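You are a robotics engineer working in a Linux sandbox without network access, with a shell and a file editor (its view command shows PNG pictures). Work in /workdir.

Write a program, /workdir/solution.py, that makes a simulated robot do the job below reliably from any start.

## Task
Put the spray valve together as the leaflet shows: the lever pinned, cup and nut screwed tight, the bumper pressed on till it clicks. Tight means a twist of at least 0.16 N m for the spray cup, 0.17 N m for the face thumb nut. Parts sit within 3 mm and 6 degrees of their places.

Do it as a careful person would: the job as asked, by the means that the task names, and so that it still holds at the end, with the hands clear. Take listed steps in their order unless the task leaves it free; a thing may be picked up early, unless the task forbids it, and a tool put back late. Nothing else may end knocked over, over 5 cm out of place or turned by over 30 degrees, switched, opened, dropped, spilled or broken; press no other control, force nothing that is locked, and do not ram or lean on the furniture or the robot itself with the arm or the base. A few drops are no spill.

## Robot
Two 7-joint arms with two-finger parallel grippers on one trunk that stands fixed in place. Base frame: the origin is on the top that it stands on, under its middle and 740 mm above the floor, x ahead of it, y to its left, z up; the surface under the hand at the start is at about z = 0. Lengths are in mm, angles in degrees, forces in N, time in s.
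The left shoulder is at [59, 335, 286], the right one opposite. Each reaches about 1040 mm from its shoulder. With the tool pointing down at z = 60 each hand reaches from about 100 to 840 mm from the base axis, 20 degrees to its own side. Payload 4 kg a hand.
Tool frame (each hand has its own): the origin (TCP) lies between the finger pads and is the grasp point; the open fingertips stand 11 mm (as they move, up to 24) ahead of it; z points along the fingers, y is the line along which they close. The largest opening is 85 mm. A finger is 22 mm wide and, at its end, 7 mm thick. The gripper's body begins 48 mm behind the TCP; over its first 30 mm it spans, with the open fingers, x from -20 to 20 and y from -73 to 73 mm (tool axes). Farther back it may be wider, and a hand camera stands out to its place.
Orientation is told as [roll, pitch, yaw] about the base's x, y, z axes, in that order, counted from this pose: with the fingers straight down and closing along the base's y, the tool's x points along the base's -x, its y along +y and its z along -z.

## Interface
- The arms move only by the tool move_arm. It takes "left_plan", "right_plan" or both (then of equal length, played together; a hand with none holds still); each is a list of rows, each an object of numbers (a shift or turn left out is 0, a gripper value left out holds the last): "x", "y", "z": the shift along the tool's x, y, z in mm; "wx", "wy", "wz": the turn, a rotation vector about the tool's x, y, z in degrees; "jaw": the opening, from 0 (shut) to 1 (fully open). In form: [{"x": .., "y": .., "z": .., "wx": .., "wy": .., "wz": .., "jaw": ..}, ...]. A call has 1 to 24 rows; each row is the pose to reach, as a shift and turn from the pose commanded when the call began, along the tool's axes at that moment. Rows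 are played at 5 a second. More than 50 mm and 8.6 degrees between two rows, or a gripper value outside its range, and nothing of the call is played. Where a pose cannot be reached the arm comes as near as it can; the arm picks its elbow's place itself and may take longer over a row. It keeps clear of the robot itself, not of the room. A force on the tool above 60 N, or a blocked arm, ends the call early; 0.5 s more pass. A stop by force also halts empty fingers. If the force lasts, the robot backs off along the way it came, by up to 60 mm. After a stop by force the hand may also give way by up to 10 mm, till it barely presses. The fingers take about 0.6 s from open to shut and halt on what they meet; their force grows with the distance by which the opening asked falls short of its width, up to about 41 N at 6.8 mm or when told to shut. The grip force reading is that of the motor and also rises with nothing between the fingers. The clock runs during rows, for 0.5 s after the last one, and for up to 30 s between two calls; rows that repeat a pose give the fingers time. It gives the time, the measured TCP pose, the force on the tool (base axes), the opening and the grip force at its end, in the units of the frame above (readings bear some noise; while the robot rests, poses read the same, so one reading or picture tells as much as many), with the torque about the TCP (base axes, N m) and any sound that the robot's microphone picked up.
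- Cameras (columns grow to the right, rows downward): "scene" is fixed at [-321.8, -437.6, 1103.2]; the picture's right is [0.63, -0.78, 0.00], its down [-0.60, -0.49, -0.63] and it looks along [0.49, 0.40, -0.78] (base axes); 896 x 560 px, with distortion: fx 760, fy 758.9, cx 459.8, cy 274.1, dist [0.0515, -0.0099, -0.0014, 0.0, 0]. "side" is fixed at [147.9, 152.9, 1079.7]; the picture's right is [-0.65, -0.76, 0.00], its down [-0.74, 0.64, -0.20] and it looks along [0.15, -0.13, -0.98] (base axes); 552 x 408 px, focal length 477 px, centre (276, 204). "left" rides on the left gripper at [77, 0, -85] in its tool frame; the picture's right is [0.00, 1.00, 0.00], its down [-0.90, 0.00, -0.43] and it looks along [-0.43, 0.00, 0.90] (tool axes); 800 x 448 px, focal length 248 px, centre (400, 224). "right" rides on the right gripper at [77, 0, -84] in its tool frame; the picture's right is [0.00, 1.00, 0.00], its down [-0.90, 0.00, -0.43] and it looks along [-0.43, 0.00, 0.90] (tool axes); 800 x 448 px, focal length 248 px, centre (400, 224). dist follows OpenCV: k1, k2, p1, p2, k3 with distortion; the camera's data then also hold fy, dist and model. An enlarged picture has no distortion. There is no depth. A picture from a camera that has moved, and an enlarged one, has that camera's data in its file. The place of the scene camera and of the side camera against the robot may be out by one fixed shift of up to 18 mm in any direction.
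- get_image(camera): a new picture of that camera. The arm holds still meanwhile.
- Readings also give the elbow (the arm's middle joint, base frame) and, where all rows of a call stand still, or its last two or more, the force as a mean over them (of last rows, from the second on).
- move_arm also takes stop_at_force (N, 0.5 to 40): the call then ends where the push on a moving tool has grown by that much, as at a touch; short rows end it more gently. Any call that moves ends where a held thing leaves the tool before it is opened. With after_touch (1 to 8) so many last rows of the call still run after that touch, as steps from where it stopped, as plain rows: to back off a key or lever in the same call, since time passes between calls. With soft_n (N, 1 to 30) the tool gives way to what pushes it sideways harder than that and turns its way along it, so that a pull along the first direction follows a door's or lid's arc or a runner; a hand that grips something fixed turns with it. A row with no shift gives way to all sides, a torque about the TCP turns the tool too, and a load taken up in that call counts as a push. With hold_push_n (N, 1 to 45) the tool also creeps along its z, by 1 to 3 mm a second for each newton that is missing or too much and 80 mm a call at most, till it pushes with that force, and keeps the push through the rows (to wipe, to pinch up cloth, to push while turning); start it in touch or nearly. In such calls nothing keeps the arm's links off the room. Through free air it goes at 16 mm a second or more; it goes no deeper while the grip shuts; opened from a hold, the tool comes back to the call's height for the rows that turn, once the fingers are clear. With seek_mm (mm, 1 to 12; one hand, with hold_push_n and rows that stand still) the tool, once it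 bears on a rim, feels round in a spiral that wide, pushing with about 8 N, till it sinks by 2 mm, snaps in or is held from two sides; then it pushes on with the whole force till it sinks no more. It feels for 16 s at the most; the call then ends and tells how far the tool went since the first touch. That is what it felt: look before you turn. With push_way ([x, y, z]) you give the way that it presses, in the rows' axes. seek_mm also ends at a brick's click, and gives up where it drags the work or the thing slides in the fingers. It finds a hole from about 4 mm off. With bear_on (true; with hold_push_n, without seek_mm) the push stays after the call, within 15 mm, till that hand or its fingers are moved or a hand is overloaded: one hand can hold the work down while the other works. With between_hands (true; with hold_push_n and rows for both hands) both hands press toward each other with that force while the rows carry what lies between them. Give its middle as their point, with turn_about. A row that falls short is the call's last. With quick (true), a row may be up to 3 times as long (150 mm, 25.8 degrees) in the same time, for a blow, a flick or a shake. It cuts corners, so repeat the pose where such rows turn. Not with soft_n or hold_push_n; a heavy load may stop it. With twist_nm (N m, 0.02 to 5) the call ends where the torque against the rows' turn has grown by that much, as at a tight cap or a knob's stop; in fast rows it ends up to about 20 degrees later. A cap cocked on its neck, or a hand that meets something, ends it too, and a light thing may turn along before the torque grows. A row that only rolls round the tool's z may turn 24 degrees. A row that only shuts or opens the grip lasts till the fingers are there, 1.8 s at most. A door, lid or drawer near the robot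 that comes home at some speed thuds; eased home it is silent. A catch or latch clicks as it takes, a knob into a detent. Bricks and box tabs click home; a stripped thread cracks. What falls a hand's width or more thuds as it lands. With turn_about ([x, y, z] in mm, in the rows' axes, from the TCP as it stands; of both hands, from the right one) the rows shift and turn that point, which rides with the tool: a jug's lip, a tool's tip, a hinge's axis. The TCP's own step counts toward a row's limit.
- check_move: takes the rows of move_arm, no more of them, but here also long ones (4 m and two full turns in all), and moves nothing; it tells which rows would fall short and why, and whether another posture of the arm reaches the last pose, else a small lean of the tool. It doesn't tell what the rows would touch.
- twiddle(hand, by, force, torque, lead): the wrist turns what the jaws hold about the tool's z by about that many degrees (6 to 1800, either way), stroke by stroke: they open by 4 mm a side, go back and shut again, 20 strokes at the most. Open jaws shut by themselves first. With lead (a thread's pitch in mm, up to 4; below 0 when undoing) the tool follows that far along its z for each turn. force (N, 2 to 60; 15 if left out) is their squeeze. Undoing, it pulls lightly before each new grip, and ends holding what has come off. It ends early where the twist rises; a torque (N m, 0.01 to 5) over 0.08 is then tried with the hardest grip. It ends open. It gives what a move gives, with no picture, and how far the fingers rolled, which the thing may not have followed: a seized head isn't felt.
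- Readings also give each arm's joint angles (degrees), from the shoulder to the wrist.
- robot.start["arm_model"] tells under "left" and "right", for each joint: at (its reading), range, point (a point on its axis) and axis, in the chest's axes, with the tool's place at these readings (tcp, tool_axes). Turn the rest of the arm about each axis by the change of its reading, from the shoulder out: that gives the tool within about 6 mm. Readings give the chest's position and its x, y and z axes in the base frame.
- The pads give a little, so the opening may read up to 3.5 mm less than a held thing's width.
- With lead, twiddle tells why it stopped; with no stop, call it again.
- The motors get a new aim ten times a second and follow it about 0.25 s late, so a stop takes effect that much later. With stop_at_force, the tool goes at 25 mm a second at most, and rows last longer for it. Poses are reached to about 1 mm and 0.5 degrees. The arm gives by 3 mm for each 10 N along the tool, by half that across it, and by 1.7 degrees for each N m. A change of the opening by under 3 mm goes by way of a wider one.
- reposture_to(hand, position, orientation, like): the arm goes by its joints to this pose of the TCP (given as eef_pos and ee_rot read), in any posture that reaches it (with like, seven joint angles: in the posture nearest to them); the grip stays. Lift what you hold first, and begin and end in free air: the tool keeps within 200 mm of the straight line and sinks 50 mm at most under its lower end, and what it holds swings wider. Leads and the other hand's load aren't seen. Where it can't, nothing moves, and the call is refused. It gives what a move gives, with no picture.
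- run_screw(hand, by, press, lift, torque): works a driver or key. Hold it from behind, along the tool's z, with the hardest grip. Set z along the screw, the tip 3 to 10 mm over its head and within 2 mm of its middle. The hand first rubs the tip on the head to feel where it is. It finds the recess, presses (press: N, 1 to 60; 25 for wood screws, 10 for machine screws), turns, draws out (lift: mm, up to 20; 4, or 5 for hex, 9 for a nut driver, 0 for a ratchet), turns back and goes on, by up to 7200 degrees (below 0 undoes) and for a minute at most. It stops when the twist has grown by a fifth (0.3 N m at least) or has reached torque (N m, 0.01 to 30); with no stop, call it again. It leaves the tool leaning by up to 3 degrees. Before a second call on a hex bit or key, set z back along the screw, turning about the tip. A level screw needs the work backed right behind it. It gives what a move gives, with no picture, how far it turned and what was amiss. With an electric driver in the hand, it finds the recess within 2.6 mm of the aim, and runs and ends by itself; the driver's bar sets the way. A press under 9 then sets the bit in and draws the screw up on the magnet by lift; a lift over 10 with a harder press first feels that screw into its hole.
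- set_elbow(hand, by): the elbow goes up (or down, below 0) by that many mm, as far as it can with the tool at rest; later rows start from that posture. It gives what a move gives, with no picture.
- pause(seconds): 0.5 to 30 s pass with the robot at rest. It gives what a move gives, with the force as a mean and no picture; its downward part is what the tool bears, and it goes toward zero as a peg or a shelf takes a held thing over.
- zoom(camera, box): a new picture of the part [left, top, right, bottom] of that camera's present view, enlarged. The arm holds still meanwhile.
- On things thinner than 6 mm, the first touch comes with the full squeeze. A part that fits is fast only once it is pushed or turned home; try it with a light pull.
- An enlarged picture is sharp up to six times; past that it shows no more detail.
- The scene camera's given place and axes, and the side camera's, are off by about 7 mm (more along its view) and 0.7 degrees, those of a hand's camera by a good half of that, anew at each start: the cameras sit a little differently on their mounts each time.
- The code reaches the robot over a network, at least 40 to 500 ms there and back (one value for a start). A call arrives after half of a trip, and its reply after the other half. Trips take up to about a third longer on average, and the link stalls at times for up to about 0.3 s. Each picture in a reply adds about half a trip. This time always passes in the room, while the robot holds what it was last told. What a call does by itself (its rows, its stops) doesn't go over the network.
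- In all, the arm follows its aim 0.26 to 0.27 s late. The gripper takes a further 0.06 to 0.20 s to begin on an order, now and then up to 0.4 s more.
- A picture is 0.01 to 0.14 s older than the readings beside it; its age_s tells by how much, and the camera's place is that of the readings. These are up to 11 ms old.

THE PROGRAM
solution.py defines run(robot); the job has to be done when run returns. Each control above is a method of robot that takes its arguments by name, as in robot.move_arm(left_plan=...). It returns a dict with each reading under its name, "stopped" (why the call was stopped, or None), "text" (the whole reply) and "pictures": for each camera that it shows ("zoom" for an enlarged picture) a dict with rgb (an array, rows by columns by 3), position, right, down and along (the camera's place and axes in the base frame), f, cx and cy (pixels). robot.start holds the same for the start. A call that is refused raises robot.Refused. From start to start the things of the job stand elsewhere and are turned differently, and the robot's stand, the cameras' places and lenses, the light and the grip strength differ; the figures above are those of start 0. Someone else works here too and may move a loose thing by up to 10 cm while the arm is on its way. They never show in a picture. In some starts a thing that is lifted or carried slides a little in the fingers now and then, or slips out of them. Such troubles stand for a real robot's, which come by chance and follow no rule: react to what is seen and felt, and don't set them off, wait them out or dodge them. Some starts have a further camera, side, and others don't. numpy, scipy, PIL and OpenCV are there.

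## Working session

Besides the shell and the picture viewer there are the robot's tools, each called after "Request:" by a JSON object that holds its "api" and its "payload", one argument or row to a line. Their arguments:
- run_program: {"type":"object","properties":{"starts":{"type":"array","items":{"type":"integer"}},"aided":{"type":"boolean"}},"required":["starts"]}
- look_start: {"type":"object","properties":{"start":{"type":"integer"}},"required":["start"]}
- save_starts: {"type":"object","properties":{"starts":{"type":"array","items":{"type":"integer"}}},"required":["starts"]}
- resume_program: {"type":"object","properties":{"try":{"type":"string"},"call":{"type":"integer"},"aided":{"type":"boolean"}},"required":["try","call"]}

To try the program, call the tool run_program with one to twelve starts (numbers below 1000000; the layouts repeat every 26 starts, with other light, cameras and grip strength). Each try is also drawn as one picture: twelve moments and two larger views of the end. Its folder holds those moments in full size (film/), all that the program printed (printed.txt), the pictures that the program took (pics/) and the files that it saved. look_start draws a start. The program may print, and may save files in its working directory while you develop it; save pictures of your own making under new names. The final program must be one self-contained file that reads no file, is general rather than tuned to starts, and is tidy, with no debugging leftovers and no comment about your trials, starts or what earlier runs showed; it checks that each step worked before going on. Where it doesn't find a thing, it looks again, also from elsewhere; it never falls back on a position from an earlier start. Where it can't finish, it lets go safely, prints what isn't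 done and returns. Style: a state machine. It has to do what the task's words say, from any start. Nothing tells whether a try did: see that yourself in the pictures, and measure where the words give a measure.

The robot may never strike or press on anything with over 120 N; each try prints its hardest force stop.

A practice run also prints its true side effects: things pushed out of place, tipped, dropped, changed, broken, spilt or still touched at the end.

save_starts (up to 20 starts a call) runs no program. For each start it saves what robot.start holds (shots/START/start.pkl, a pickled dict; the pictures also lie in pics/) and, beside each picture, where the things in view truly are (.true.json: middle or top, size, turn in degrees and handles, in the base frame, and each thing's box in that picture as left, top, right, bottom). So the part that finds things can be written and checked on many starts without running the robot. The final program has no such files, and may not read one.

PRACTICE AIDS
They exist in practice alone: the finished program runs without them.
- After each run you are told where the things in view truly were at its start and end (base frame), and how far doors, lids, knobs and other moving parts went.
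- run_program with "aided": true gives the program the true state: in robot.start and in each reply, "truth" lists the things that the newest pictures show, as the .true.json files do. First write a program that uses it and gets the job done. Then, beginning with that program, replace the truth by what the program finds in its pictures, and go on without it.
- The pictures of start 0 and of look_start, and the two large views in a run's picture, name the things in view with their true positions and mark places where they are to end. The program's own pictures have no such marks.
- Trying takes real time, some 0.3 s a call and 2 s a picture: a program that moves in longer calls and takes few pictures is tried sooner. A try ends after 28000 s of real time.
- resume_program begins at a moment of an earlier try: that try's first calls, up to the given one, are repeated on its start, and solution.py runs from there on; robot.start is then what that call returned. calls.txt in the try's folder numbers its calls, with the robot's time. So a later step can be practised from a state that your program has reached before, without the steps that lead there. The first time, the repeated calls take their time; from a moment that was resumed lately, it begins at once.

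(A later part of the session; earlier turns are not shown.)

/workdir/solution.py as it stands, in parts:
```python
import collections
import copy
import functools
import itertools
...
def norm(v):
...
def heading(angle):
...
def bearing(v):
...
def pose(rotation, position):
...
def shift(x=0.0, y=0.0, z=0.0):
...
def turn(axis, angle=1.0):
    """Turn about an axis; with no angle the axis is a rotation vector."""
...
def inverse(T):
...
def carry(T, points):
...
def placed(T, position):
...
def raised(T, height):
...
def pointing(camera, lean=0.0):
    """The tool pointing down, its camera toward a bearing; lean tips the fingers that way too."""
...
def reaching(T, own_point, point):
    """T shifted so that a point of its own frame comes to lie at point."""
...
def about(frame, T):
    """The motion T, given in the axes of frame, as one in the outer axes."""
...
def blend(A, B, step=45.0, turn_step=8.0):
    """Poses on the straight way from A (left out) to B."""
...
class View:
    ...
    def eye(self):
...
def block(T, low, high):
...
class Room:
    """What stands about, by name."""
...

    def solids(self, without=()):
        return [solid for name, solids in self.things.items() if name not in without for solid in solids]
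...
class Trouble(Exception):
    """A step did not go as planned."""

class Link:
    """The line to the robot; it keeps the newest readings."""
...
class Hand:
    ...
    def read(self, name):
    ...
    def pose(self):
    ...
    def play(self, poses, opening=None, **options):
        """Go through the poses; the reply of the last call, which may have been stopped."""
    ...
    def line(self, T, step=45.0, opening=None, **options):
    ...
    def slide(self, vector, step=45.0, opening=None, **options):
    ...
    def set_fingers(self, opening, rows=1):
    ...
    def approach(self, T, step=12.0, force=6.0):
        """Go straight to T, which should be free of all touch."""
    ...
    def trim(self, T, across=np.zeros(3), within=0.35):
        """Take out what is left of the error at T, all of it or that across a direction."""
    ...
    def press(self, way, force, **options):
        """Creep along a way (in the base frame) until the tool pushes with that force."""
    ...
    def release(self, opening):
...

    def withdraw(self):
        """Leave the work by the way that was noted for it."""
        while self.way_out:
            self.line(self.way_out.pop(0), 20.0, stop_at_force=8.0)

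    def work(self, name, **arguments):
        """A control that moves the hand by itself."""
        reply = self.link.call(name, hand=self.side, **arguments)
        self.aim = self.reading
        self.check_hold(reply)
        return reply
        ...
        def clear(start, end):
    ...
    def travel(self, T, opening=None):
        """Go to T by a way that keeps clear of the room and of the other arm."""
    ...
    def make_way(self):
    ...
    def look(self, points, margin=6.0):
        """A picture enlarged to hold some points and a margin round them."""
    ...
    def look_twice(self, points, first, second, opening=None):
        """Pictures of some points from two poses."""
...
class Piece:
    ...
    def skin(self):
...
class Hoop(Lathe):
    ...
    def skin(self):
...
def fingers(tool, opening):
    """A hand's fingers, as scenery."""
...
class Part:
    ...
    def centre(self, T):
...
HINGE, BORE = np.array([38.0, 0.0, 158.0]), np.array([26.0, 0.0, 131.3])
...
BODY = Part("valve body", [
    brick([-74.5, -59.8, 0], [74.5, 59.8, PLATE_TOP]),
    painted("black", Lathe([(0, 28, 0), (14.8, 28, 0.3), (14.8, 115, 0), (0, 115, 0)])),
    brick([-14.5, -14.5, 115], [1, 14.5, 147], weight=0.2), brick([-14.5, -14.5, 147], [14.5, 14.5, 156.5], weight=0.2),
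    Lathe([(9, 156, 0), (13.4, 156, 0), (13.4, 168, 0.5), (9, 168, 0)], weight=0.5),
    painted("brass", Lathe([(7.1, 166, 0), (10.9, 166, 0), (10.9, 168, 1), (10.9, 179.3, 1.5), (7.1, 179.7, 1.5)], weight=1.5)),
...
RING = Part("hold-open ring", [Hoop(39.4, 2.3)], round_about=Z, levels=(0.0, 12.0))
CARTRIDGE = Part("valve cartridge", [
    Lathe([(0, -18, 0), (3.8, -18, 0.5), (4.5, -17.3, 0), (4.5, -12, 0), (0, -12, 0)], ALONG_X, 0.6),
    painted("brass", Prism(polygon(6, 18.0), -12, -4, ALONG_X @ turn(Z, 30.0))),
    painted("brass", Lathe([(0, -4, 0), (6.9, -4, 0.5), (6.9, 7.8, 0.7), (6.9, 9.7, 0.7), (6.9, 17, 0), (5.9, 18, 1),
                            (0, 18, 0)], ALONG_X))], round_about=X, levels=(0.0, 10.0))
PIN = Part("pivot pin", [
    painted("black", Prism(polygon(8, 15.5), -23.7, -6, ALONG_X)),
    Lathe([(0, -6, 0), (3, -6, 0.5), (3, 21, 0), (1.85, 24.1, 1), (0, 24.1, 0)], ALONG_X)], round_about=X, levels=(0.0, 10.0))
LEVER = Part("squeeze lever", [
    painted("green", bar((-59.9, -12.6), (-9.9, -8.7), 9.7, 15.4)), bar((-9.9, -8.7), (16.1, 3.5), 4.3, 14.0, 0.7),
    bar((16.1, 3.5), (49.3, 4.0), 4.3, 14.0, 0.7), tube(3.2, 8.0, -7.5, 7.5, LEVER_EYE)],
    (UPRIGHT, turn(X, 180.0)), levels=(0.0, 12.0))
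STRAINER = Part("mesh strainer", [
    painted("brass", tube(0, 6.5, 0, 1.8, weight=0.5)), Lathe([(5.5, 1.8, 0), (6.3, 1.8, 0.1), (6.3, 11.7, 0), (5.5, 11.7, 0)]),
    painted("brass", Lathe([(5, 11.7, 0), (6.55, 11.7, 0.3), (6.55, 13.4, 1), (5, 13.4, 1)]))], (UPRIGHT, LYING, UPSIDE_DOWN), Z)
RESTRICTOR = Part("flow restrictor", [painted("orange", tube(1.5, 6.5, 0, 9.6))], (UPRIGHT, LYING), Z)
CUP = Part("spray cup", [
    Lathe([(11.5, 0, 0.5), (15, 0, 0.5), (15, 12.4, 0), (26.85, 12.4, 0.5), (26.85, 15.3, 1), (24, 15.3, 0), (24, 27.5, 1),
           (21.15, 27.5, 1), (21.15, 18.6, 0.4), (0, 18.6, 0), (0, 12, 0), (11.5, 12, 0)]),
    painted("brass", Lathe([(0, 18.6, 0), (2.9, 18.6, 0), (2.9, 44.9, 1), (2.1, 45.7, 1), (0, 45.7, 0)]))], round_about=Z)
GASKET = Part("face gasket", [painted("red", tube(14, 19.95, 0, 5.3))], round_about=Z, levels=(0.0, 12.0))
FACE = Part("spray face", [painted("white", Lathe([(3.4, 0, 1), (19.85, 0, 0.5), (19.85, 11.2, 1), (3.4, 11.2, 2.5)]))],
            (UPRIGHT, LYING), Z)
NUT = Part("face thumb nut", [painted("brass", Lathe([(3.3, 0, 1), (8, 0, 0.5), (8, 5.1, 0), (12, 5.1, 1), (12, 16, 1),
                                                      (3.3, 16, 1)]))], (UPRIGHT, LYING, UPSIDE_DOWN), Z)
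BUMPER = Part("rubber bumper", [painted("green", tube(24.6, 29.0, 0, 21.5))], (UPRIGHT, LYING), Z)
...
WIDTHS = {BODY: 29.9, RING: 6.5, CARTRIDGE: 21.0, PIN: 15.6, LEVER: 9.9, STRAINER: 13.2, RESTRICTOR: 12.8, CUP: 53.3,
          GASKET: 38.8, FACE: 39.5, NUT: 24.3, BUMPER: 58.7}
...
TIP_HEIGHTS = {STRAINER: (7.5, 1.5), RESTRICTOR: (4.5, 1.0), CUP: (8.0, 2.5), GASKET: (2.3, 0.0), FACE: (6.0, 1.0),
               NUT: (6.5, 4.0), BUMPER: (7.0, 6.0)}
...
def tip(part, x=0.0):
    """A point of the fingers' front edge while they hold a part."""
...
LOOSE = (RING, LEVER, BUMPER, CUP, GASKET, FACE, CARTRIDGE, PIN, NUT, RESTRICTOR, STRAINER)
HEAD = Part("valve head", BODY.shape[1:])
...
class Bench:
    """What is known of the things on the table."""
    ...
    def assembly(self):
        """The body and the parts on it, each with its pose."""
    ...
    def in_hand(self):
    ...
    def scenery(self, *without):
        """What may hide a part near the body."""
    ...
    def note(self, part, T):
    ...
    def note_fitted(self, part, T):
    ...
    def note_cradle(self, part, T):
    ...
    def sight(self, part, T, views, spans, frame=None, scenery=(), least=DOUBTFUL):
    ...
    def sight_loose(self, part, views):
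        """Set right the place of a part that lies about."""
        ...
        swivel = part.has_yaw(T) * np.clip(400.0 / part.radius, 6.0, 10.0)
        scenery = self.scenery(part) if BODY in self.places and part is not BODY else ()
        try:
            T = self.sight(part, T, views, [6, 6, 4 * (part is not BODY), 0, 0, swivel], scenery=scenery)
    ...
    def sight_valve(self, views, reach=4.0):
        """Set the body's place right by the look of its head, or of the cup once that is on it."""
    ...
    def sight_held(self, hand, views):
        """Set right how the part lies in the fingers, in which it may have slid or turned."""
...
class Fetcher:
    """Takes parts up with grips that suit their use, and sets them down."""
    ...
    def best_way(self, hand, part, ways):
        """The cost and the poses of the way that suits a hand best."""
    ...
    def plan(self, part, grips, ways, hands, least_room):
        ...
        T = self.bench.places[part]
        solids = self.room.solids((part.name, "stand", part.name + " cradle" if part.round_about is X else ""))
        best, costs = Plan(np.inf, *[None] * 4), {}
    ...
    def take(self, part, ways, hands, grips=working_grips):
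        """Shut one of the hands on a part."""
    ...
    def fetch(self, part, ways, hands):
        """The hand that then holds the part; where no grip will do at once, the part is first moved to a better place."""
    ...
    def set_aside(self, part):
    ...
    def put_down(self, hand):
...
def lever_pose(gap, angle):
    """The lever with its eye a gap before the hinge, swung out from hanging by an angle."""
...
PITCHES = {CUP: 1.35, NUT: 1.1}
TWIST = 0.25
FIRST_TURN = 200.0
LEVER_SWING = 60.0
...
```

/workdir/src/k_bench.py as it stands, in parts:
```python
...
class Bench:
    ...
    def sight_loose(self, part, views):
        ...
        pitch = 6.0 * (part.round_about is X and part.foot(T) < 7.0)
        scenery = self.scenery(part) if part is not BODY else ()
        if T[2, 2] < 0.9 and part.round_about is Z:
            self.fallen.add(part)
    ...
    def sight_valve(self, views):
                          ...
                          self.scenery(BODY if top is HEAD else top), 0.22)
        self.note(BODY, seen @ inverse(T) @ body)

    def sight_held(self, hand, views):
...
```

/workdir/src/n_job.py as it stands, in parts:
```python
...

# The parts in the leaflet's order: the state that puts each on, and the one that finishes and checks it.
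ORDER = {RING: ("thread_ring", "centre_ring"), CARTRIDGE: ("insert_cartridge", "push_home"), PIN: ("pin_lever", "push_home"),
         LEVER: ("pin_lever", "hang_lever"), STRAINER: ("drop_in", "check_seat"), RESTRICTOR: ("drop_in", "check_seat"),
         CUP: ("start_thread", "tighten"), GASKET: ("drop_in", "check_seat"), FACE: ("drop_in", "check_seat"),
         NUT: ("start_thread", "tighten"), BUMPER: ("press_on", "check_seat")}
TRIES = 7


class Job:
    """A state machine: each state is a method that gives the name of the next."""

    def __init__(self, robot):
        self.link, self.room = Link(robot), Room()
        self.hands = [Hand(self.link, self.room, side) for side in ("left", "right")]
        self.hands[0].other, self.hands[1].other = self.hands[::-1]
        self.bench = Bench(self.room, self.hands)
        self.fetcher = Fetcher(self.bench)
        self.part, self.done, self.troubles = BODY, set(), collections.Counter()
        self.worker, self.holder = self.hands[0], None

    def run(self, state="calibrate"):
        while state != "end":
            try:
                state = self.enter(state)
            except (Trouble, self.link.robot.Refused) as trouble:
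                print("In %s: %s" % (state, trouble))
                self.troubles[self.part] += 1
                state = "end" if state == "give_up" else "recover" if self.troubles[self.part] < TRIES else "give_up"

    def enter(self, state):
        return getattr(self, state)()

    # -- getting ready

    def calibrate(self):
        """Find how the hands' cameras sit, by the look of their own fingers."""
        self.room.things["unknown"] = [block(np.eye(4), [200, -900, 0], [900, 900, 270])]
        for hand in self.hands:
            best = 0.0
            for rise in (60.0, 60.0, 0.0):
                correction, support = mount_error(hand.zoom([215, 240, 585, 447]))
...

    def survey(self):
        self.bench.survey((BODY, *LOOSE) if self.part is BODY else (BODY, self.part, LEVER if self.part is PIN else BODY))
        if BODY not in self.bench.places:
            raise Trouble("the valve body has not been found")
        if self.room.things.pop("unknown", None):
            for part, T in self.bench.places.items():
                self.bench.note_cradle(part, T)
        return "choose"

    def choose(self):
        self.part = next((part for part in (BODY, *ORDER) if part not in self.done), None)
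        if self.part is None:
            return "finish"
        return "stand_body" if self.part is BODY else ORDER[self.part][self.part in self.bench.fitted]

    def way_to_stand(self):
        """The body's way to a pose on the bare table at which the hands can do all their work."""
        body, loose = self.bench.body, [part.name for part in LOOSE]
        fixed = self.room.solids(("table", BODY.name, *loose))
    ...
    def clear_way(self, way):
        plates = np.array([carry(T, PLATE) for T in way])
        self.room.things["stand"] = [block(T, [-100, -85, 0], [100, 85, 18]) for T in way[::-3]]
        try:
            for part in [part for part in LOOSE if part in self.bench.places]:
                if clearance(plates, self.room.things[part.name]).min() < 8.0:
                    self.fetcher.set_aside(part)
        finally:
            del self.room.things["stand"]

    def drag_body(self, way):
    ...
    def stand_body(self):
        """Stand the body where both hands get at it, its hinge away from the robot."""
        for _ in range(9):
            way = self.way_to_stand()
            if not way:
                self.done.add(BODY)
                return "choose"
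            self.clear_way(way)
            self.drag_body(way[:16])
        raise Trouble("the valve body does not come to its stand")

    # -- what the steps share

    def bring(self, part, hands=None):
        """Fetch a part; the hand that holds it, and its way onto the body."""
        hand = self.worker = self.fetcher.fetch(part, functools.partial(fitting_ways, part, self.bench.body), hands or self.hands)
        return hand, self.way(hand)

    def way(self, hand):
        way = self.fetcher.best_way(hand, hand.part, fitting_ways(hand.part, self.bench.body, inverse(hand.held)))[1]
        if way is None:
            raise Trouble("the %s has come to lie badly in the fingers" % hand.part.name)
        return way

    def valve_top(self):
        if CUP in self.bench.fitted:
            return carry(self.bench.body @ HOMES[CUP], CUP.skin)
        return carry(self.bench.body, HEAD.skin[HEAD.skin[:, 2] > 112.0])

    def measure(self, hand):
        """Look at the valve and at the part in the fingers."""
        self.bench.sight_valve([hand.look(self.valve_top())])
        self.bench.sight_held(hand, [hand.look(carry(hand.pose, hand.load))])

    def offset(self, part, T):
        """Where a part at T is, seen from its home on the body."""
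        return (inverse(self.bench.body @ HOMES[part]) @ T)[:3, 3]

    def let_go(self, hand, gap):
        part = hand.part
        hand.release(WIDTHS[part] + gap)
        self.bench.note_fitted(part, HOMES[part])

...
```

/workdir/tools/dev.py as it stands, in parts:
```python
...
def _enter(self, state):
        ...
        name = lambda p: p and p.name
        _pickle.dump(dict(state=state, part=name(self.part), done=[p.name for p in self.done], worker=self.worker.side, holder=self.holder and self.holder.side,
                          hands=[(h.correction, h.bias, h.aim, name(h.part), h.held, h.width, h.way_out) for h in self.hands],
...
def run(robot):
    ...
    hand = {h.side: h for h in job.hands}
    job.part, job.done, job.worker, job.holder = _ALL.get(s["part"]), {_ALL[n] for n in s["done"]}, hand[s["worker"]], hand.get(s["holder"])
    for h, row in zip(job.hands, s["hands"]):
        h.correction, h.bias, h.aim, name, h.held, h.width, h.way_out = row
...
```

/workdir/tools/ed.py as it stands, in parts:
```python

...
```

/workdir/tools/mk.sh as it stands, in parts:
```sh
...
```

```bash
cd /workdir; cp -r src tmp/src_044; cat > tmp/e2.py <<'EOF'
exec(open('/workdir/tools/ed.py').read())
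sub('e', '''class Link:''', '''class Misfit(Trouble):
    """A part is seen to sit badly."""


class Link:''')
between('e', '    def withdraw(self):', '    def work(self', '''    def withdraw(self):
        """Leave the work by the way that was noted for it; a part that holds the hand back is let go."""
        while self.way_out:
            if self.line(self.way_out[0], 20.0, stop_at_force=8.0)["stopped"] and self.part:
                name = self.part.name
                self.release(self.opening + 8.0)
                raise Trouble("the %s does not come free" % name)
            self.way_out.pop(0)

''')
sub('k', '''        scenery = self.scenery(part) if part is not BODY else ()
''', '''        scenery = self.scenery(part)
''')
sub('k', '''        self.note(BODY, seen @ inverse(T) @ body)
''', '''        body = seen @ inverse(T) @ body
        self.note(BODY, raised(body, np.clip(body[2, 3], -1.5, 1.5) - body[2, 3]))
''')
sub('m', '''TWIST = 0.25
''', '''TWISTS = (0.25, 0.25, 0.25, 0.25, 0.25, 0.2, 0.2)
''')
between('n', '# The parts in the leaflet', '    # -- getting ready', '''# The parts in the leaflet's order: the state that puts each on, and the one that finishes and checks it.
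STEPS = {RING: ("thread_ring", "centre_ring"), CARTRIDGE: ("insert_cartridge", "push_home"), PIN: ("pin_lever", "push_home"),
         LEVER: ("pin_lever", "hang_lever"), STRAINER: ("drop_in", "check_seat"), RESTRICTOR: ("drop_in", "check_seat"),
         CUP: ("start_thread", "tighten"), GASKET: ("drop_in", "check_seat"), FACE: ("drop_in", "check_seat"),
         NUT: ("start_thread", "tighten"), BUMPER: ("press_on", "check_seat")}
TRIES = 8


class Job:
    """A state machine: each state is a method that gives the name of the next."""

    def __init__(self, robot):
        self.link, self.room = Link(robot), Room()
        self.hands = [Hand(self.link, self.room, side) for side in ("left", "right")]
        self.hands[0].other, self.hands[1].other = self.hands[::-1]
        self.bench = Bench(self.room, self.hands)
        self.fetcher = Fetcher(self.bench)
        # The ring lies loose and the later steps may jolt it, so it is checked once more at the end.
        self.todo, self.troubles = [BODY, *STEPS, RING], collections.Counter()
        self.worker, self.holder = self.hands[0], None

    @property
    def part(self):
        return self.todo[0] if self.todo else None

    def run(self, state="calibrate"):
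        while state != "end":
            try:
                state = self.enter(state)
            except (Trouble, self.link.robot.Refused) as trouble:
                print("In %s: %s" % (state, trouble))
                self.troubles[self.part] += 1
                if self.troubles[self.part] >= TRIES:
                    state = "give_up" if self.troubles[self.part] < TRIES + 3 else "end"
                else:
                    state = "choose" if isinstance(trouble, Misfit) else "recover"

    def enter(self, state):
        return getattr(self, state)()

    def choose(self):
        if self.part is None:
            return "finish"
        return "stand_body" if self.part is BODY else STEPS[self.part][self.part in self.bench.fitted]

    def next_part(self):
        self.todo.pop(0)
        return "choose"

''')
between('n', '    def survey(self):', '    def way_to_stand', '''    def survey(self):
        """Find all things anew; a part that is nowhere to be seen may be in its place, which its check will tell."""
        bench, part = self.bench, self.part
        bench.survey((BODY, *LOOSE) if part is BODY else (BODY, part, LEVER if part is PIN else BODY))
        if BODY not in bench.places:
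            raise Trouble("the valve body has not been found")
        if self.room.things.pop("unknown", None):
            for thing, T in bench.places.items():
                bench.note_cradle(thing, T)
        if RING in bench.places and norm((bench.places[RING] - bench.body)[:2, 3]) < 24.0:
            bench.note_fitted(RING, placed(HOMES[RING], [*(inverse(bench.body) @ bench.places[RING])[:2, 3], HOMES[RING][2, 3]]))
        elif part in STEPS and part not in (*bench.places, *dict(bench.assembly() + bench.in_hand())):
            bench.note_fitted(part, HOMES[part])
        if part is not BODY and PIN not in bench.fitted:
            self.todo.insert(0, BODY)
        return "choose"

''')
between('n', '        for _ in range(9):\n            way = self.way_to_stand()', None, '''        for _ in range(9):
            way = self.way_to_stand()
            if not way:
                return self.next_part()
            self.empty_hands()
            self.clear_way(way)
            self.drag_body(way[:16])
        raise Trouble("the valve body does not come to its stand")

    # -- what the steps share

    def bring(self, part, hands=None):
        """Fetch a part; the hand that holds it, and its way onto the body."""
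        hand = self.worker = self.fetcher.fetch(part, functools.partial(fitting_ways, part, self.bench.body), hands or self.hands)
        return hand, self.way(hand)

    def way(self, hand):
        """The way onto the body for what a hand holds; if there is a choice, its camera stays out of the other hand's sight."""
        ways = fitting_ways(hand.part, self.bench.body, inverse(hand.held))
        for choice in ([way for way in ways if way[0][1, 0] * hand.linkage.out > 0.4], ways):
            way = self.fetcher.best_way(hand, hand.part, choice)[1]
            if way is not None:
                return way
        raise Trouble("the %s has come to lie badly in the fingers" % hand.part.name)

    def valve_top(self):
        if CUP in self.bench.fitted:
            return carry(self.bench.body @ HOMES[CUP], CUP.skin)
        return carry(self.bench.body, HEAD.skin[HEAD.skin[:, 2] > 112.0])

    def measure(self, hand):
        """Look at the valve and at the part in the fingers, with both cameras if that can be."""
        load = carry(hand.pose, hand.load)
        lookers = [hand] + [hand.other] * hand.other.watch(np.vstack([load, self.valve_top()[::5]]), self.bench.scenery(hand.part, BODY, CUP))
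        self.bench.sight_valve([looker.look(self.valve_top()) for looker in lookers])
        self.bench.sight_held(hand, [looker.look(load) for looker in lookers])
        hand.other.make_way()

    def offset(self, part, T):
        """Where a part at T is, seen from its home on the body."""
        return (inverse(self.bench.body @ HOMES[part]) @ T)[:3, 3]

    def let_go(self, hand, gap):
        part = hand.part
        hand.release(WIDTHS[part] + gap)
        self.bench.note_fitted(part, HOMES[part])

    def sight_fitted(self, part, views, spans, start=np.eye(4), pivot=None):
        """The pose of a part on the body; if it is not seen there, it has to be looked for anew."""
        T = self.bench.body @ self.bench.fitted[part]
        frame = placed(T, part.centre(T) if pivot is None else pivot)
        try:
            return self.bench.sight(part, T @ start, views, spans, frame, self.bench.scenery(part))
        except Trouble:
            self.bench.note_loose(part)
            raise

    # -- the ring

    def thread_ring(self):
        hand, way = self.bring(RING)
        hand.other.make_way()
        hand.travel(way[0])
        self.measure(hand)
        way = self.way(hand)
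        hand.way_out = way[:1]
        hand.line(way[0], 10.0)
        hand.trim(way[0], Z, 0.6)
        error = shift(*(hand.goal - way[0])[:3, 3] * [1, 1, 0])
        path = [error @ P for A, B in zip(way, way[1:]) for P in blend(A, B, 8.0, 5.0)]
        if hand.play(path, stop_at_force=5.0)["stopped"]:
            hand.way_out = [T for T in way[::-1] if (T @ hand.held)[2, 3] > (hand.pose @ hand.held)[2, 3]]
            raise Trouble("the ring has caught on the body")
        hand.way_out = way[::-1]
        hand.trim(way[-1], Z)
        hand.slide(-14.0 * Z, 2.0, stop_at_force=2.5)
        hand.slide(Z)
        hand.way_out = [hand.goal @ shift(z=-25.0), hand.goal @ shift(y=40.0 * np.sign(inverse(hand.held)[1, 3]), z=-105.0)]
        self.let_go(hand, 5.5)
        hand.withdraw()
        return "centre_ring"

    def centre_ring(self):
        """See that the ring lies evenly round the body's post, and slide it there if it does not."""
        bench = self.bench
        ring, foot = carry(bench.body @ bench.fitted[RING], RING.skin), carry(bench.body, BODY.skin[BODY.skin[:, 2] < 60.0])
        views = [hand.look(foot) for hand in (self.worker, self.worker.other) if hand.watch(ring, bench.scenery(RING))]
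        if not views:
            raise Trouble("no hand can get a look at the ring")
        bench.sight_loose(BODY, views)
        seen = self.sight_fitted(RING, views, [9, 9, 0, 0, 0, 0])
        error = (bench.body - seen)[:3, 3] * [1, 1, 0]
        if norm(error) < 2.0:
            return self.next_part()
        bench.note_loose(RING, seen)
        self.room.things["stand"] = [solid for part, T in bench.assembly() for solid in part.solids(shift(*-error) @ T)]
        try:
            hand = self.worker = self.fetcher.take(RING, None, [hand for hand in self.hands if not hand.part])
        finally:
            del self.room.things["stand"]
        centred = shift(*(bench.body - hand.pose @ hand.held)[:2, 3]) @ hand.pose
        hand.line(raised(centred, 1.0), 3.0, stop_at_force=4.0)
        hand.trim(centred, Z)
        hand.way_out = [hand.goal @ shift(z=-25.0), hand.goal @ shift(z=-70.0)]
        self.let_go(hand, 5.5)
        hand.withdraw()
        raise Misfit("the ring lay %.1f mm off" % norm(error))

    # -- the cartridge, the lever and its pin

    def slide_in(self, hand, outside, inside):
        """Put the held part into its hole, from one distance to its home to another."""
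        part, home = hand.part, self.bench.body @ HOMES[hand.part]

        def at(gap):
            return home @ shift(x=-gap) @ inverse(hand.held)

        hand.way_out = [at(outside + 4.0), *hand.way_out]
        hand.approach(at(outside), 6.0, 3.0)
        hand.trim(at(outside), home[:3, 0], 0.3)
        asides = [home[:3, 1:3] @ (radius * heading(angle)[:2]) for radius in (1.0, 2.0) for angle in range(0, 360, 60)]
        if not hand.feed(home[:3, 0], outside - inside, 4.0, asides):
            raise Trouble("the %s does not go into its hole" % part.name)

    def back_off(self, hand):
        """Let go of a part that is in its hole, and go behind it."""
        part = hand.part
        hand.way_out = [pushing(part, self.bench.body, PUSHERS[part][1])]
        self.let_go(hand, 9.0)
        hand.slide(-30.0 * (self.bench.body @ HOMES[part])[:3, 0], 10.0)
        hand.withdraw()

    def insert_cartridge(self):
        hand, way = self.bring(CARTRIDGE)
        hand.other.make_way()
        hand.travel(way[0])
        self.measure(hand)
        hand.way_out = way[:1]
        self.slide_in(hand, 25.0, 3.0)
        self.back_off(hand)
        return "push_home"

    def offer_lever(self, hand):
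        """Bring the lever's eye between the hinge's ears."""
        bench = self.bench

        def at(gap):
            return bench.body @ lever_pose(gap, LEVER_SWING) @ inverse(hand.held)

        hand.way_out = [hand.goal]
        hand.approach(at(21.0))
        hinge = carry(bench.body, [HINGE, HINGE + 21.0 * X])
        bench.sight_valve([looker.look(self.valve_top()) for looker in self.hands])
        bench.sight_held(hand, [looker.look(hinge, 22.0) for looker in self.hands])
        hand.line(at(19.0), 5.0)
        hand.trim(at(19.0), bench.body[:3, 0])
        if not hand.feed(-bench.body[:3, 0], 19.0, 2.0, [aside * bench.body[:3, 1] for aside in (1.2, -1.2, 2.4, -2.4)]):
            raise Trouble("the lever does not go between the hinge's ears")
        hand.trim(at(0.0), bench.body[:3, 1], 0.25)

    def pin_lever(self):
        bench = self.bench
        if LEVER not in (*bench.places, *dict(bench.in_hand())):
            raise Trouble("the lever has not been found")
        holder = next((hand for hand in self.hands if hand.part is LEVER), None) or self.hands[int(bench.places[LEVER][2, 2] > 0)]
        self.bring(LEVER, [holder])
        setter, _ = self.bring(PIN, [holder.other])
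        setter.make_way()
        for hand in (holder, setter):
            hand.travel(self.way(hand)[0])
        setter.way_out = [setter.goal, raised(setter.goal, 70.0)]
        self.offer_lever(holder)
        setter.approach(bench.body @ HOMES[PIN] @ shift(x=-38.0) @ inverse(setter.held), 10.0, 4.0)
        bench.sight_held(setter, [hand.look(carry(setter.pose, setter.load)) for hand in self.hands])
        self.slide_in(setter, 33.0, 10.0)
        holder.part, self.holder = None, holder
        holder.way_out = [holder.goal @ shift(z=-60.0)]
        bench.note_fitted(LEVER, lever_pose(0.0, LEVER_SWING))
        self.back_off(setter)
        return "push_home"

    def push_home(self):
        """Push the cartridge or the pin in with the shut fingers."""
        hand, part, bench = self.worker, self.part, self.bench
        waiting = pushing(part, bench.body, PUSHERS[part][1])
        if self.holder is None:
            hand.other.make_way()
        hand.travel(waiting, 0.0)
        for pushes in range(4):
            hand.way_out = [waiting, raised(waiting, 80.0)]
            bench.sight_valve([hand.look(self.valve_top())])
            home = bench.body @ HOMES[part]
            view = hand.look(carry(home, part.skin), 14.0)
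            gap = -self.offset(part, self.sight_fitted(part, [view], [7, 0.7, 0.7, 0, 0, 1], shift(x=-5.0)))[0]
            if pushes and gap < 2.0:
                hand.withdraw()
                return self.next_part()
            hand.approach(pushing(part, bench.body, gap + 3.0), 6.0)
            hand.line(pushing(part, bench.body, -3.0), 1.0, stop_at_force=3.0 + pushes)
            hand.press(home[:3, 0], 5.0 + pushes)
            hand.line(waiting, 10.0)
        raise Trouble("the %s does not go home" % part.name)

    def hang_lever(self):
        """Let the pinned lever down gently, and see that it hangs from the hinge."""
        hand, body = self.holder or self.worker, self.bench.body
        hand.other.make_way()
        if self.holder:
            hand.set_fingers(WIDTHS[LEVER] + 5.0)
            hand.play(hanging_way(body, hand.goal))
            hand.way_out, self.holder = [hand.goal @ shift(z=-70.0)], None
            hand.set_fingers(WIDTHS[LEVER] + 14.0)
            hand.withdraw()
        self.bench.note_fitted(LEVER, HOMES[LEVER])
        lever = carry(body @ HOMES[LEVER], LEVER.skin)
        hand.watch(lever, self.bench.scenery(LEVER))
        self.sight_fitted(LEVER, [hand.look(lever)], [1.5, 1.5, 1.5, 0, 0, 8], pivot=carry(body, HINGE))
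        return self.next_part()

    # -- the parts that go on from above

    def lower_on(self):
        """Fetch the part and lower it onto the valve as far as it goes by itself."""
        part, (mouth, entered, seat) = self.part, HEIGHTS[self.part]
        hand, way = self.bring(part)
        hand.other.make_way()
        yaw = placed(way[0] @ hand.held, 0.0)
        hand.travel(shift(*-30.0 * way[0][:2, 0]) @ way[0])
        self.measure(hand)
        if (yaw @ inverse(hand.held))[2, 2] * way[0][2, 2] < 0.0:
            raise Trouble("the %s is the wrong way up" % part.name)

        def at(height):
            return placed(yaw, self.bench.body[:3, 3] + height * Z) @ inverse(hand.held)

        hand.way_out = [at(max(mouth, 214.0 * (CUP in self.bench.fitted)) + 45.0)]
        hand.line(at(mouth + 35.0), 15.0)
        hand.approach(at(mouth + 3.5), 6.0, 3.0)
        hand.trim(at(mouth + 3.5), Z, 0.3)
        hand.slide((seat - mouth - 5.0) * Z, 1.5, stop_at_force=3.0)
        for seeks in range(4):
            if (hand.pose @ hand.held)[2, 3] < entered:
                return hand
            if seeks < 3:
                hand.press(-Z, 6.0, seek_mm=3.0)
        raise Trouble("the %s does not go into its place" % part.name)

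    def drop_in(self):
        hand = self.lower_on()
        self.let_go(hand, 9.0)
        hand.withdraw()
        return "check_seat"

    def clicked(self):
        return [sound for sound in self.link.sounds if sound in ("snap", "click", "pop")][-1:] in (["snap"], ["click"])

    def press_on(self):
        self.link.sounds.clear()
        hand = self.lower_on()
        for force in (8.0, 14.0, 20.0, 28.0):
            if not self.clicked():
                hand.slide(-14.0 * Z, 1.0, stop_at_force=force)
        self.let_go(hand, 14.0)
        hand.withdraw()
        return "check_seat"

    def start_thread(self):
        """Give the part a first turn onto its thread under a light push, before letting go of it."""
        hand = self.lower_on()
        upright = hand.pose[2, 2] < -0.95
        if upright:
            axis, start = shift(*(hand.pose @ hand.held)[:3, 3]), raised(hand.goal, -1.5)
            hand.play([about(axis, turn(Z, -by)) @ start for by in np.linspace(0.0, FIRST_TURN, 13)], twist_nm=0.15)
        hand.way_out = [raised(hand.goal, 55.0)]
        self.let_go(hand, 14.0)
        if not upright:
            hand.withdraw()
        return "tighten"

    def look_down(self, hand, opening=None):
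        """Pictures of the valve's top from two sides, which set the valve's place right; the hand ends upright over it."""
        part, (mouth, _, seat) = self.part, HEIGHTS[self.part]
        hand.other.make_way()
        tips = self.bench.body[:3, 3] + (max(seat + part.high[2], mouth) + 40.0) * Z
        tools = [reaching(pointing(bearing(hand.pose[:3, 0]) + by), tip(part), tips) for by in range(0, 360, 30)]
        way = self.fetcher.best_way(hand, part, [[tool] for tool in tools])[1]
        if way is None:
            raise Trouble("the %s hand cannot get over the valve" % hand.side)
        points = np.vstack([carry(self.bench.body @ HOMES[part], part.skin), self.valve_top()[self.valve_top()[:, 2] > 160.0]])
        views = hand.look_twice(points, hand.aside(way[0]), way[0], opening)
        self.bench.sight_valve(views)
        return views

    def tighten(self):
        hand, part = self.worker, self.part
        if not hand.way_out:
            self.sight_fitted(part, self.look_down(hand, WIDTHS[part] + 14.0), [1, 1, 4, 0, 0, 0], shift(z=3.0))
            hand.way_out = [hand.goal]
        tips = [*self.bench.body[:2, 3], HEIGHTS[part][2] + TIP_HEIGHTS[part][0] + 3.0]
        for twist in TWISTS:
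            tool = reaching(pointing(bearing(hand.pose[:3, 0])), tip(part), tips)
            hand.approach(tool, 6.0)
            hand.trim(tool, within=0.4)
            reply = hand.work("twiddle", by=1440, lead=PITCHES[part], torque=twist)
            hand.way_out = [raised(hand.goal, 55.0)]
            hand.set_fingers(WIDTHS[part] + 14.0)
            if "torque asked" in (reply["stopped"] or ""):
                hand.withdraw()
                return "check_seat"
            if "on nothing" in (reply["stopped"] or ""):
                break
        raise Trouble("the %s does not get tight" % part.name)

    def check_seat(self):
        """See that the part sits in its place; one that does not is taken off and put on anew."""
        part, bench = self.part, self.bench
        views, home = self.look_down(self.worker), bench.body @ HOMES[part]
        seen = self.sight_fitted(part, views, [1, 1, 4, 0, 0, 0], shift(z=1.0))
        aside, rise = norm(self.offset(part, seen)[:2]), seen[2, 3] - HEIGHTS[part][2]
        print("NOTE %s %.1f %.1f" % (part.name.split()[-1][:4], aside, rise))
        if aside < 2.5 and rise < (2.5 if part in (*PITCHES, BUMPER) else 6.0) and (part is not BUMPER or self.clicked()):
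            return self.next_part()
        if part not in PITCHES:
            bench.note_loose(part, bench.sight(part, seen, views, [5, 5, 5, 12, 12, 0], scenery=bench.scenery(part)))
        raise Misfit("the %s does not sit in its place" % part.name)

    # -- ending, and starting anew

    def empty_hands(self):
        for hand in self.hands:
            if hand.part:
                self.fetcher.put_down(hand)

    def clear_hands(self):
        if self.holder:
            self.holder.release(WIDTHS[LEVER] + 14.0)
            self.holder = None
            self.bench.note_fitted(LEVER, HOMES[LEVER])
        for hand in (self.worker, self.worker.other):
            if hand.part in (BODY, None) and hand.read("grasp_force") > 5.0:
                hand.release(hand.opening + 14.0)
            hand.withdraw()
        for hand in (self.worker, self.worker.other):
            hand.make_way()

    def recover(self):
        self.bench.fallen.add(self.part)
        self.clear_hands()
        return "survey" if self.todo else "finish"

    def finish(self):
        self.clear_hands()
        print("The spray valve is put together.")
        return "end"

    def give_up(self):
        print("Not done: " + ", ".join(part.name for part in STEPS if part in self.todo))
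        self.clear_hands()
        self.empty_hands()
        self.clear_hands()
        return "end"


def run(robot):
    Job(robot).run()
''')
sub('l', '''solids = self.room.solids((part.name, "stand", part.name''', '''solids = self.room.solids((part.name, "stand", part.name''')
s = open('/workdir/src/n_job.py').read()
s = s.replace('''        self.room.things["stand"] = [solid for part, T in bench.assembly() for solid in part.solids(shift(*-error) @ T)]
        try:
            hand = self.worker = self.fetcher.take(RING, None, [hand for hand in self.hands if not hand.part])
        finally:
            del self.room.things["stand"]
''', '''        with self.room.with_also("post", [solid for part, T in bench.assembly() for solid in part.solids(shift(*-error) @ T)]):
            hand = self.worker = self.fetcher.take(RING, None, self.hands)
''')
s = s.replace('''        self.room.things["stand"] = [block(T, [-100, -85, 0], [100, 85, 18]) for T in way[::-3]]
        try:
''', '''        with self.room.with_also("stand", [block(T, [-100, -85, 0], [100, 85, 18]) for T in way[::-3]]):
''').replace('''                    self.fetcher.set_aside(part)
        finally:
            del self.room.things["stand"]
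''', '''                    self.fetcher.set_aside(part)
''')
open('/workdir/src/n_job.py', 'w').write(s)
sub('d', '''    def solids(self, without=()):''', '''    @contextlib.contextmanager
    def with_also(self, name, solids):
        """Keep some further space free for a while."""
        self.things[name] = solids
        try:
            yield
        finally:
            del self.things[name]

    def solids(self, without=()):''')
sub('a', 'import copy\n', 'import contextlib\nimport copy\n')

d = open('/workdir/tools/dev.py').read()
d = d.replace('done=[p.name for p in self.done],', 'todo=[p.name for p in self.todo], cradles={p.name: v for p, v in b.cradles.items()}, fallen=[name(p) for p in b.fallen], sounds=self.link.sounds,')
d = d.replace('''    job.part, job.done, job.worker, job.holder = _ALL.get(s["part"]), {_ALL[n] for n in s["done"]}, hand[s["worker"]], hand.get(s["holder"])
''', '''    job.worker, job.holder = hand[s["worker"]], hand.get(s["holder"])
    job.todo = [_ALL[n] for n in s["todo"]] if "todo" in s else [p for p in job.todo[:-1] if p.name not in s["done"]] + [RING]
    job.bench.cradles, job.bench.fallen = {_ALL[n]: v for n, v in s.get("cradles", {}).items()}, {_ALL.get(n) for n in s.get("fallen", [])}
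    job.link.sounds = s.get("sounds", [])
''')
open('/workdir/tools/dev.py', 'w').write(d)
EOF
python tmp/e2.py && tools/mk.sh && python -m pyflakes solution.py 2>/dev/null | head; cat tmp/ld.py; cat src/i_finding.py
```

```text
import sys; sys.path.insert(0,'/workdir/tools')
from L import *
import re
np.set_printoptions(suppress=True,precision=1,linewidth=200)
ALL={p.name:p for p in (LEAFLET,TRAY,BODY,HEAD,*LOOSE)}
def load(run,call):
    d=glob.glob('/workdir/runs/%s*'%run)[0]
    s=pickle.load(open(d+'/state_%d.pkl'%call,'rb'))
    rb=Fake(); rb.start={**pickle.load(open('/workdir/shots/0/start.pkl','rb')),**s['start']}
    for l in open(d+'/log.txt' if os.path.exists(d+'/log.txt') else d+'/printed.txt'):
        m=re.match(r'#(\d+) \w+ ([lr])\d* .*p=(\[.*?\]) r=(\[.*?\]).* w=([\d.]+) q=(\[.*?\])',l)
        if m and int(m[1])<=call:
            h={'l':'left','r':'right'}[m[2]]
            rb.start.update({h+'_eef_pos':eval(m[3]),h+'_ee_rot':eval(m[4]),h+'_gripper_width':float(m[5]),h+'_joint angles':eval(m[6])})
    job=Job(rb); hand={h.side:h for h in job.hands}
    job.part, job.done, job.worker, job.holder = ALL.get(s["part"]), {ALL[n] for n in s["done"]}, hand[s["worker"]], hand.get(s["holder"])
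    for h,row in zip(job.hands,s['hands']):
        h.correction,h.bias,h.aim,name,h.held,h.width,h.way_out=row; h.part=ALL.get(name)
    b=job.bench
    b.fixtures=[(ALL[n],T) for n,T in s['fixtures']]
    b.places,b.fitted=({ALL[n]:T for n,T in s[k].items()} for k in ('places','fitted'))
    job.room.things=s['things']
    return job
def sights(run):
    d=glob.glob('/workdir/runs/%s*'%run)[0]; out=[]
    with open(d+'/sights.pkl','rb') as f:
        while True:
            try: out.append(dict(pickle.load(f),dir=d))
            except EOFError: return out
def views_of(s):
    vs=[]
    for n,side,P,opening in s['views']:
        best=None
        for f in glob.glob(s['dir']+'/pics/*_zoom.json'):
            e=norm(np.array(json.load(open(f))['position'])-P[:3,3])
            k=abs(int(os.path.basename(f).split('_')[0])-n)
            if e<15 and (best is None or k<best[0]): best=(k,f)
        v=loadview(best[1][:-5]+'.png'); v.pose=P; v.opening=opening; v.number=n; vs.append(v)
    return vs
def scenery_of(s): return [(ALL[n].shape if n in ALL else FINGER,U) for n,U in s['scenery']]
def sight_at(run,n,k=0): return [s for s in sights(run) if s['views'][-1][0]==n][k]


# ----------------------------------------------------------------- finding

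PAINTS = ("plain", "white", "grey", "black", "green", "red", "orange", "brass")


def paint_maps(rgb, whole=None):
    """For each paint, how much each pixel looks like it (0 to 1); whole: the picture that rgb is a piece of."""
    hue, saturation, value = cv2.split(cv2.cvtColor(cv2.blur(rgb, (2, 2)).astype(np.float32), cv2.COLOR_RGB2HSV))
    bright = np.percentile((rgb if whole is None else whole)[::6, ::6].max(2), 85)

    def ramp(x, nothing, full):
        return np.clip((x - nothing) / (full - nothing), 0.0, 1.0)

    def tint(first, last):
        return vivid * ramp(np.abs(wrap(hue - (first + last) / 2)), (last - first) / 2 + 4.0, (last - first) / 2)

    vivid = ramp(saturation, 0.28, 0.42) * ramp(value, 15.0, 30.0)
    plain = 1.0 - vivid
    return [plain, plain * ramp(value, 0.6 * bright, 0.8 * bright), plain * ramp(value, 0.8 * bright, 0.7 * bright),
            plain * ramp(value, 90.0, 60.0), tint(125, 170), tint(-10, 10), tint(12, 27), tint(34, 64)]


def surface(part, T, eye, count=26):
    """Where sight lines on a grid over the part meet it, the paint there (-1 where they pass by) and their gaps to it."""
    centre = part.centre(T)
    along = unit(centre - eye)
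    across = swing(Z, along)[:3, :2]
    flat = (carry(T, part.skin) - centre) @ across
    margin = 0.2 * np.ptp(flat, axis=0).min() + 2.0
    low, high = flat.min(0) - margin, flat.max(0) + margin
    step = np.sqrt(np.prod(high - low)) / count
    grid = np.stack(np.meshgrid(*(np.arange(a, b, step) for a, b in zip(low, high))), -1)
    targets = centre + grid.reshape(-1, 2) @ across.T
    depths = np.linspace(-part.radius, part.radius, int(np.clip(2.0 * part.radius, 30, 120)))
    steps = targets[:, None] + depths[:, None] * unit(targets - eye)[:, None]
    paints = np.full(steps.shape[:2], -1)
    for piece in part.shape:
        paints[piece.holds(carry(piece.inverse @ inverse(T), steps))] = PAINTS.index(piece.paint)
    each, first = np.arange(len(steps)), (paints >= 0).argmax(1)
    paints = paints[each, first]
    gaps = ndimage.distance_transform_edt(paints.reshape(grid.shape[:2]) < 0).ravel() * step
    near = gaps <= max(margin, step)
    return np.where(paints[:, None] >= 0, steps[each, first], targets)[near], paints[near], gaps[near]


def paint_tests(paints, gaps):
    """Rows of (point, paint, weight): each paint should lie where the part shows it, a vivid one not beside it."""
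    tests = []
    for paint in np.unique(paints[paints >= 0]):
        inside, beside = np.flatnonzero(paints == paint), np.flatnonzero(gaps > 1.0)
        share = 1.0 if paint == 0 else 2.0
        tests += [(k, paint, share / len(inside)) for k in inside]
        tests += [(k, paint, -share / len(beside)) for k in beside if PAINTS[paint] not in ("plain", "white")]
    tests = np.array(tests or [(0, 0, 1.0)])
    return tests[:, 0].astype(int), tests[:, 1].astype(int), tests[:, 2] / np.maximum(tests[:, 2], 0).sum()


def likeness(part, T, view, scenery=()):
    """How well a view's colours agree with the part at a pose (1 at best)."""
    points, paints, gaps = surface(part, T, view.eye)
    seen = view.contains(view.project(points)) & ~hidden(points, view.eye, [*scenery, *fingers_in(view)])
    if not np.any(paints[seen] >= 0):
        return 1.0 if np.all(paints < 0) else 0.0
    index, paint, weights = paint_tests(paints[seen], gaps[seen])
    values = np.array([sample(image, view.project(points[seen])) for image in view.paints])
    return float(max(values[paint, index] @ weights, 0.0))


def seems_reversed(part, T, views):
    """Whether the dark marks of a part's top are missing there, or are seen at its bottom."""
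    votes = 0.0
    for view in views:
        facing = unit(view.eye - part.centre(T)) @ T[:3, 2]
        circles = [carry(T, [radius * heading(a) + (facing > 0) * part.high[2] * Z for a in range(0, 360, 4)]) for radius in MARKS[part]]
        dark, bright = (np.percentile(sample(view.rgb.max(2), view.project(circle)), 25) for circle in circles)
        votes += facing ** 3 * np.clip(0.8 - dark / max(bright, 1.0), -0.2, 0.2)
    return votes < 0.0


class Chart:
    """A view redrawn as if its camera had looked straight down, ready to be searched; pixel: its size on the table."""
    BORDER = 100

    def __init__(self, view, pixel):
        self.eye, self.pixel = view.eye, pixel
        corners = view.on_level(np.array([(0, 0), (0, 1), (1, 0), (1, 1)]) * view.size, 0.0)[:, :2]
        self.low = np.maximum(corners.min(0), self.eye[:2] - self.eye[2] * 1.1)
        high = np.minimum(corners.max(0), self.eye[:2] + self.eye[2] * 1.1)
        x, y = np.meshgrid(*(np.arange(a, b, pixel, dtype=np.float32) for a, b in zip(self.low, high)))
        pixels = view.project(np.stack([x, y, 0 * x], -1)).astype(np.float32)
        self.inside = view.contains(pixels)
        soft = cv2.GaussianBlur(view.rgb, (0, 0), max(0.4 * pixel * view.focal[0] / self.eye[2], 0.3))
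        rgb = cv2.remap(soft, pixels, None, cv2.INTER_LINEAR, borderMode=cv2.BORDER_REPLICATE)
        maps = (*Edges(rgb, 0.8).nearness(3.0), *paint_maps(rgb))
        self.maps = np.array([np.pad(np.uint8(255.0 * m * self.inside), self.BORDER) for m in maps])

    def template(self, part, T):
        """Points that stand for a part seen from above: on edges (with their normals), then on paints; their weights."""
        above = View({"position": part.centre(T) * [1, 1, 0] + self.eye[2] * Z, "right": X, "down": -Y, "along": -Z,
                      "f": 100.0, "cx": 200.0, "cy": 200.0, "rgb": np.zeros((400, 400, 3))})
        points, directions, weights, _ = contour(part.shape, T, above, part.radius / 25.0)
        keep = np.linspace(0, len(points) - 1, min(len(points), 72)).astype(int)
        normals = np.array([bearing(d) + 90.0 for d in directions[keep] @ T[:3, :3].T])
        spots, paints, gaps = surface(part, T, above.eye, 13)
        index, paint, shares = paint_tests(paints, gaps)
        weights = np.concatenate([weights[keep] / weights[keep].sum(), 0.6 * shares]) / 1.6 / 255.0
        return np.vstack([carry(T, points[keep]), spots[index]]), normals, Edges.BINS + paint, weights.astype(np.float32)

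    def scan(self, part, rest, allowed, count=4):
        """The likeliest poses of a part that lies so, with scores; allowed tells of places whether it may be there."""
        rest = shift(*-part.centre(rest)[:2], np.mean(part.levels)) @ rest
        points, normals, paints, weights = self.template(part, rest)
        gains = self.eye[2] / (self.eye[2] - points[:, 2:]) / self.pixel
        wanted = self.inside.copy()
        for paint in np.unique(paints[paints >= Edges.BINS + PAINTS.index("black")]):
            found = cv2.erode(self.maps[paint], np.ones((2, 2)))[self.BORDER:-self.BORDER, self.BORDER:-self.BORDER]
            wanted &= cv2.dilate(found, np.ones((2 * int(part.radius / self.pixel) + 1,) * 2)) > 128
        cells = np.argwhere(wanted[::2, ::2])
        places = self.eye[:2] + (self.low + 2 * self.pixel * cells[:, ::-1] - self.eye[:2]) / gains.mean() / self.pixel
        free = allowed(np.column_stack([places, np.full(len(places), part.centre(rest)[2])]))
        cells, places = cells[free], places[free]
        if not len(cells):
            return []
        yaws = np.arange(*part.yaws, np.degrees(2.5 * self.pixel / part.radius)) if part.has_yaw(rest) else [0.0]
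        strides = np.array([1, self.maps.shape[2]])
        offsets = np.array([np.round(carry(turn(Z, yaw), points)[:, :2] * gains).astype(int) @ strides + self.maps[0].size
                            * np.concatenate([np.round((normals + yaw) / 180.0 * Edges.BINS).astype(int) % Edges.BINS, paints])
                            for yaw in yaws])

        def rate(batch, some):
            bases = (batch[:, None] - self.eye[:2]) * gains[some] + (self.eye[:2] - self.low) / self.pixel + self.BORDER
            bases = np.round(bases).astype(int) @ strides
            return np.stack([self.maps.take(bases + offset[some], mode="clip").astype(np.float32) @ weights[some]
                             for offset in offsets], 1)

        rough = np.concatenate([rate(places[k:k + 2000], slice(0, None, 5)).max(1) for k in range(0, len(places), 2000)])
        shortlist = np.argsort(-rough)[:2500]
        scores, chosen = rate(places[shortlist], slice(None)), []
        for k in np.argsort(-scores.max(1))[:400]:
            T = shift(*places[shortlist[k]]) @ turn(Z, yaws[scores[k].argmax()]) @ rest
            if len(chosen) < count and all(norm(part.centre(T) - part.centre(U)) > 7.0 * self.pixel for _, U in chosen):
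                chosen.append((float(scores[k].max()), T))
        return chosen


class Survey:
    """Some views of the table from above, in which parts are sought."""

    def __init__(self, views):
        self.views, self.charts = views, {}

    def candidates(self, part, rests, allowed, known):
        """Rows of (score, view, pose), the best first; known: parts with their poses, which hide what is behind them."""
        pixel = 0.8 if part.radius < 22.0 or part.round_about is Z else 1.6 if part.radius < 100.0 else 3.2
        found = []
        for view in self.views:
            if (view, pixel) not in self.charts:
                self.charts[view, pixel] = Chart(view, pixel)
            covered = np.zeros(view.size[::-1], np.uint8)
            for other, T in known:
                for outline in other.hulls:
                    if other is part or carry(T, outline)[:, 2].max() > (20.0 if other.radius > 100.0 else 0.0):
                        cv2.fillConvexPoly(covered, cv2.convexHull(view.project(carry(T, outline)).astype(np.int32)), 1)

            def free(places):
                return allowed(places) & (sample(covered, view.project(places)) == 0)

            found += [(score, view, T) for rest in rests for score, T in self.charts[view, pixel].scan(part, rest, free)]
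        return sorted(found, key=lambda row: -row[0]), pixel

    def find(self, part, allowed, known, rests=None):
        """The best sighting of a part: its merit, its pose and the view."""
        best = 0.0, None, None
        found, pixel = self.candidates(part, rests or part.rests[:1], allowed, known)
        for score, view, T in found[:5]:
            if score < 0.8 * found[0][0]:
                break
            for yaw in (0.0, 180.0) if part.has_yaw(T) and np.ptp(part.yaws) > 180.0 else (0.0,):
                frame = shift(*part.centre(T))
                U = about(frame, turn(Z, yaw)) @ T
                spans = [2 * pixel, 2 * pixel, np.ptp(part.levels) / 2, 0, 0, part.has_yaw(T) * 150.0 * pixel / part.radius]
                window = view.around(carry(U, part.skin), 30)
                window.paints = paint_maps(window.rgb, view.rgb)
                fit = Fit(part.shape, U, [window], spans, frame, grain=max(0.6, 0.4 * pixel))
                merit = fit.support * likeness(part, fit.pose, window)
                best = max(best, (merit, fit.pose, view), key=lambda row: row[0])
        return best
```

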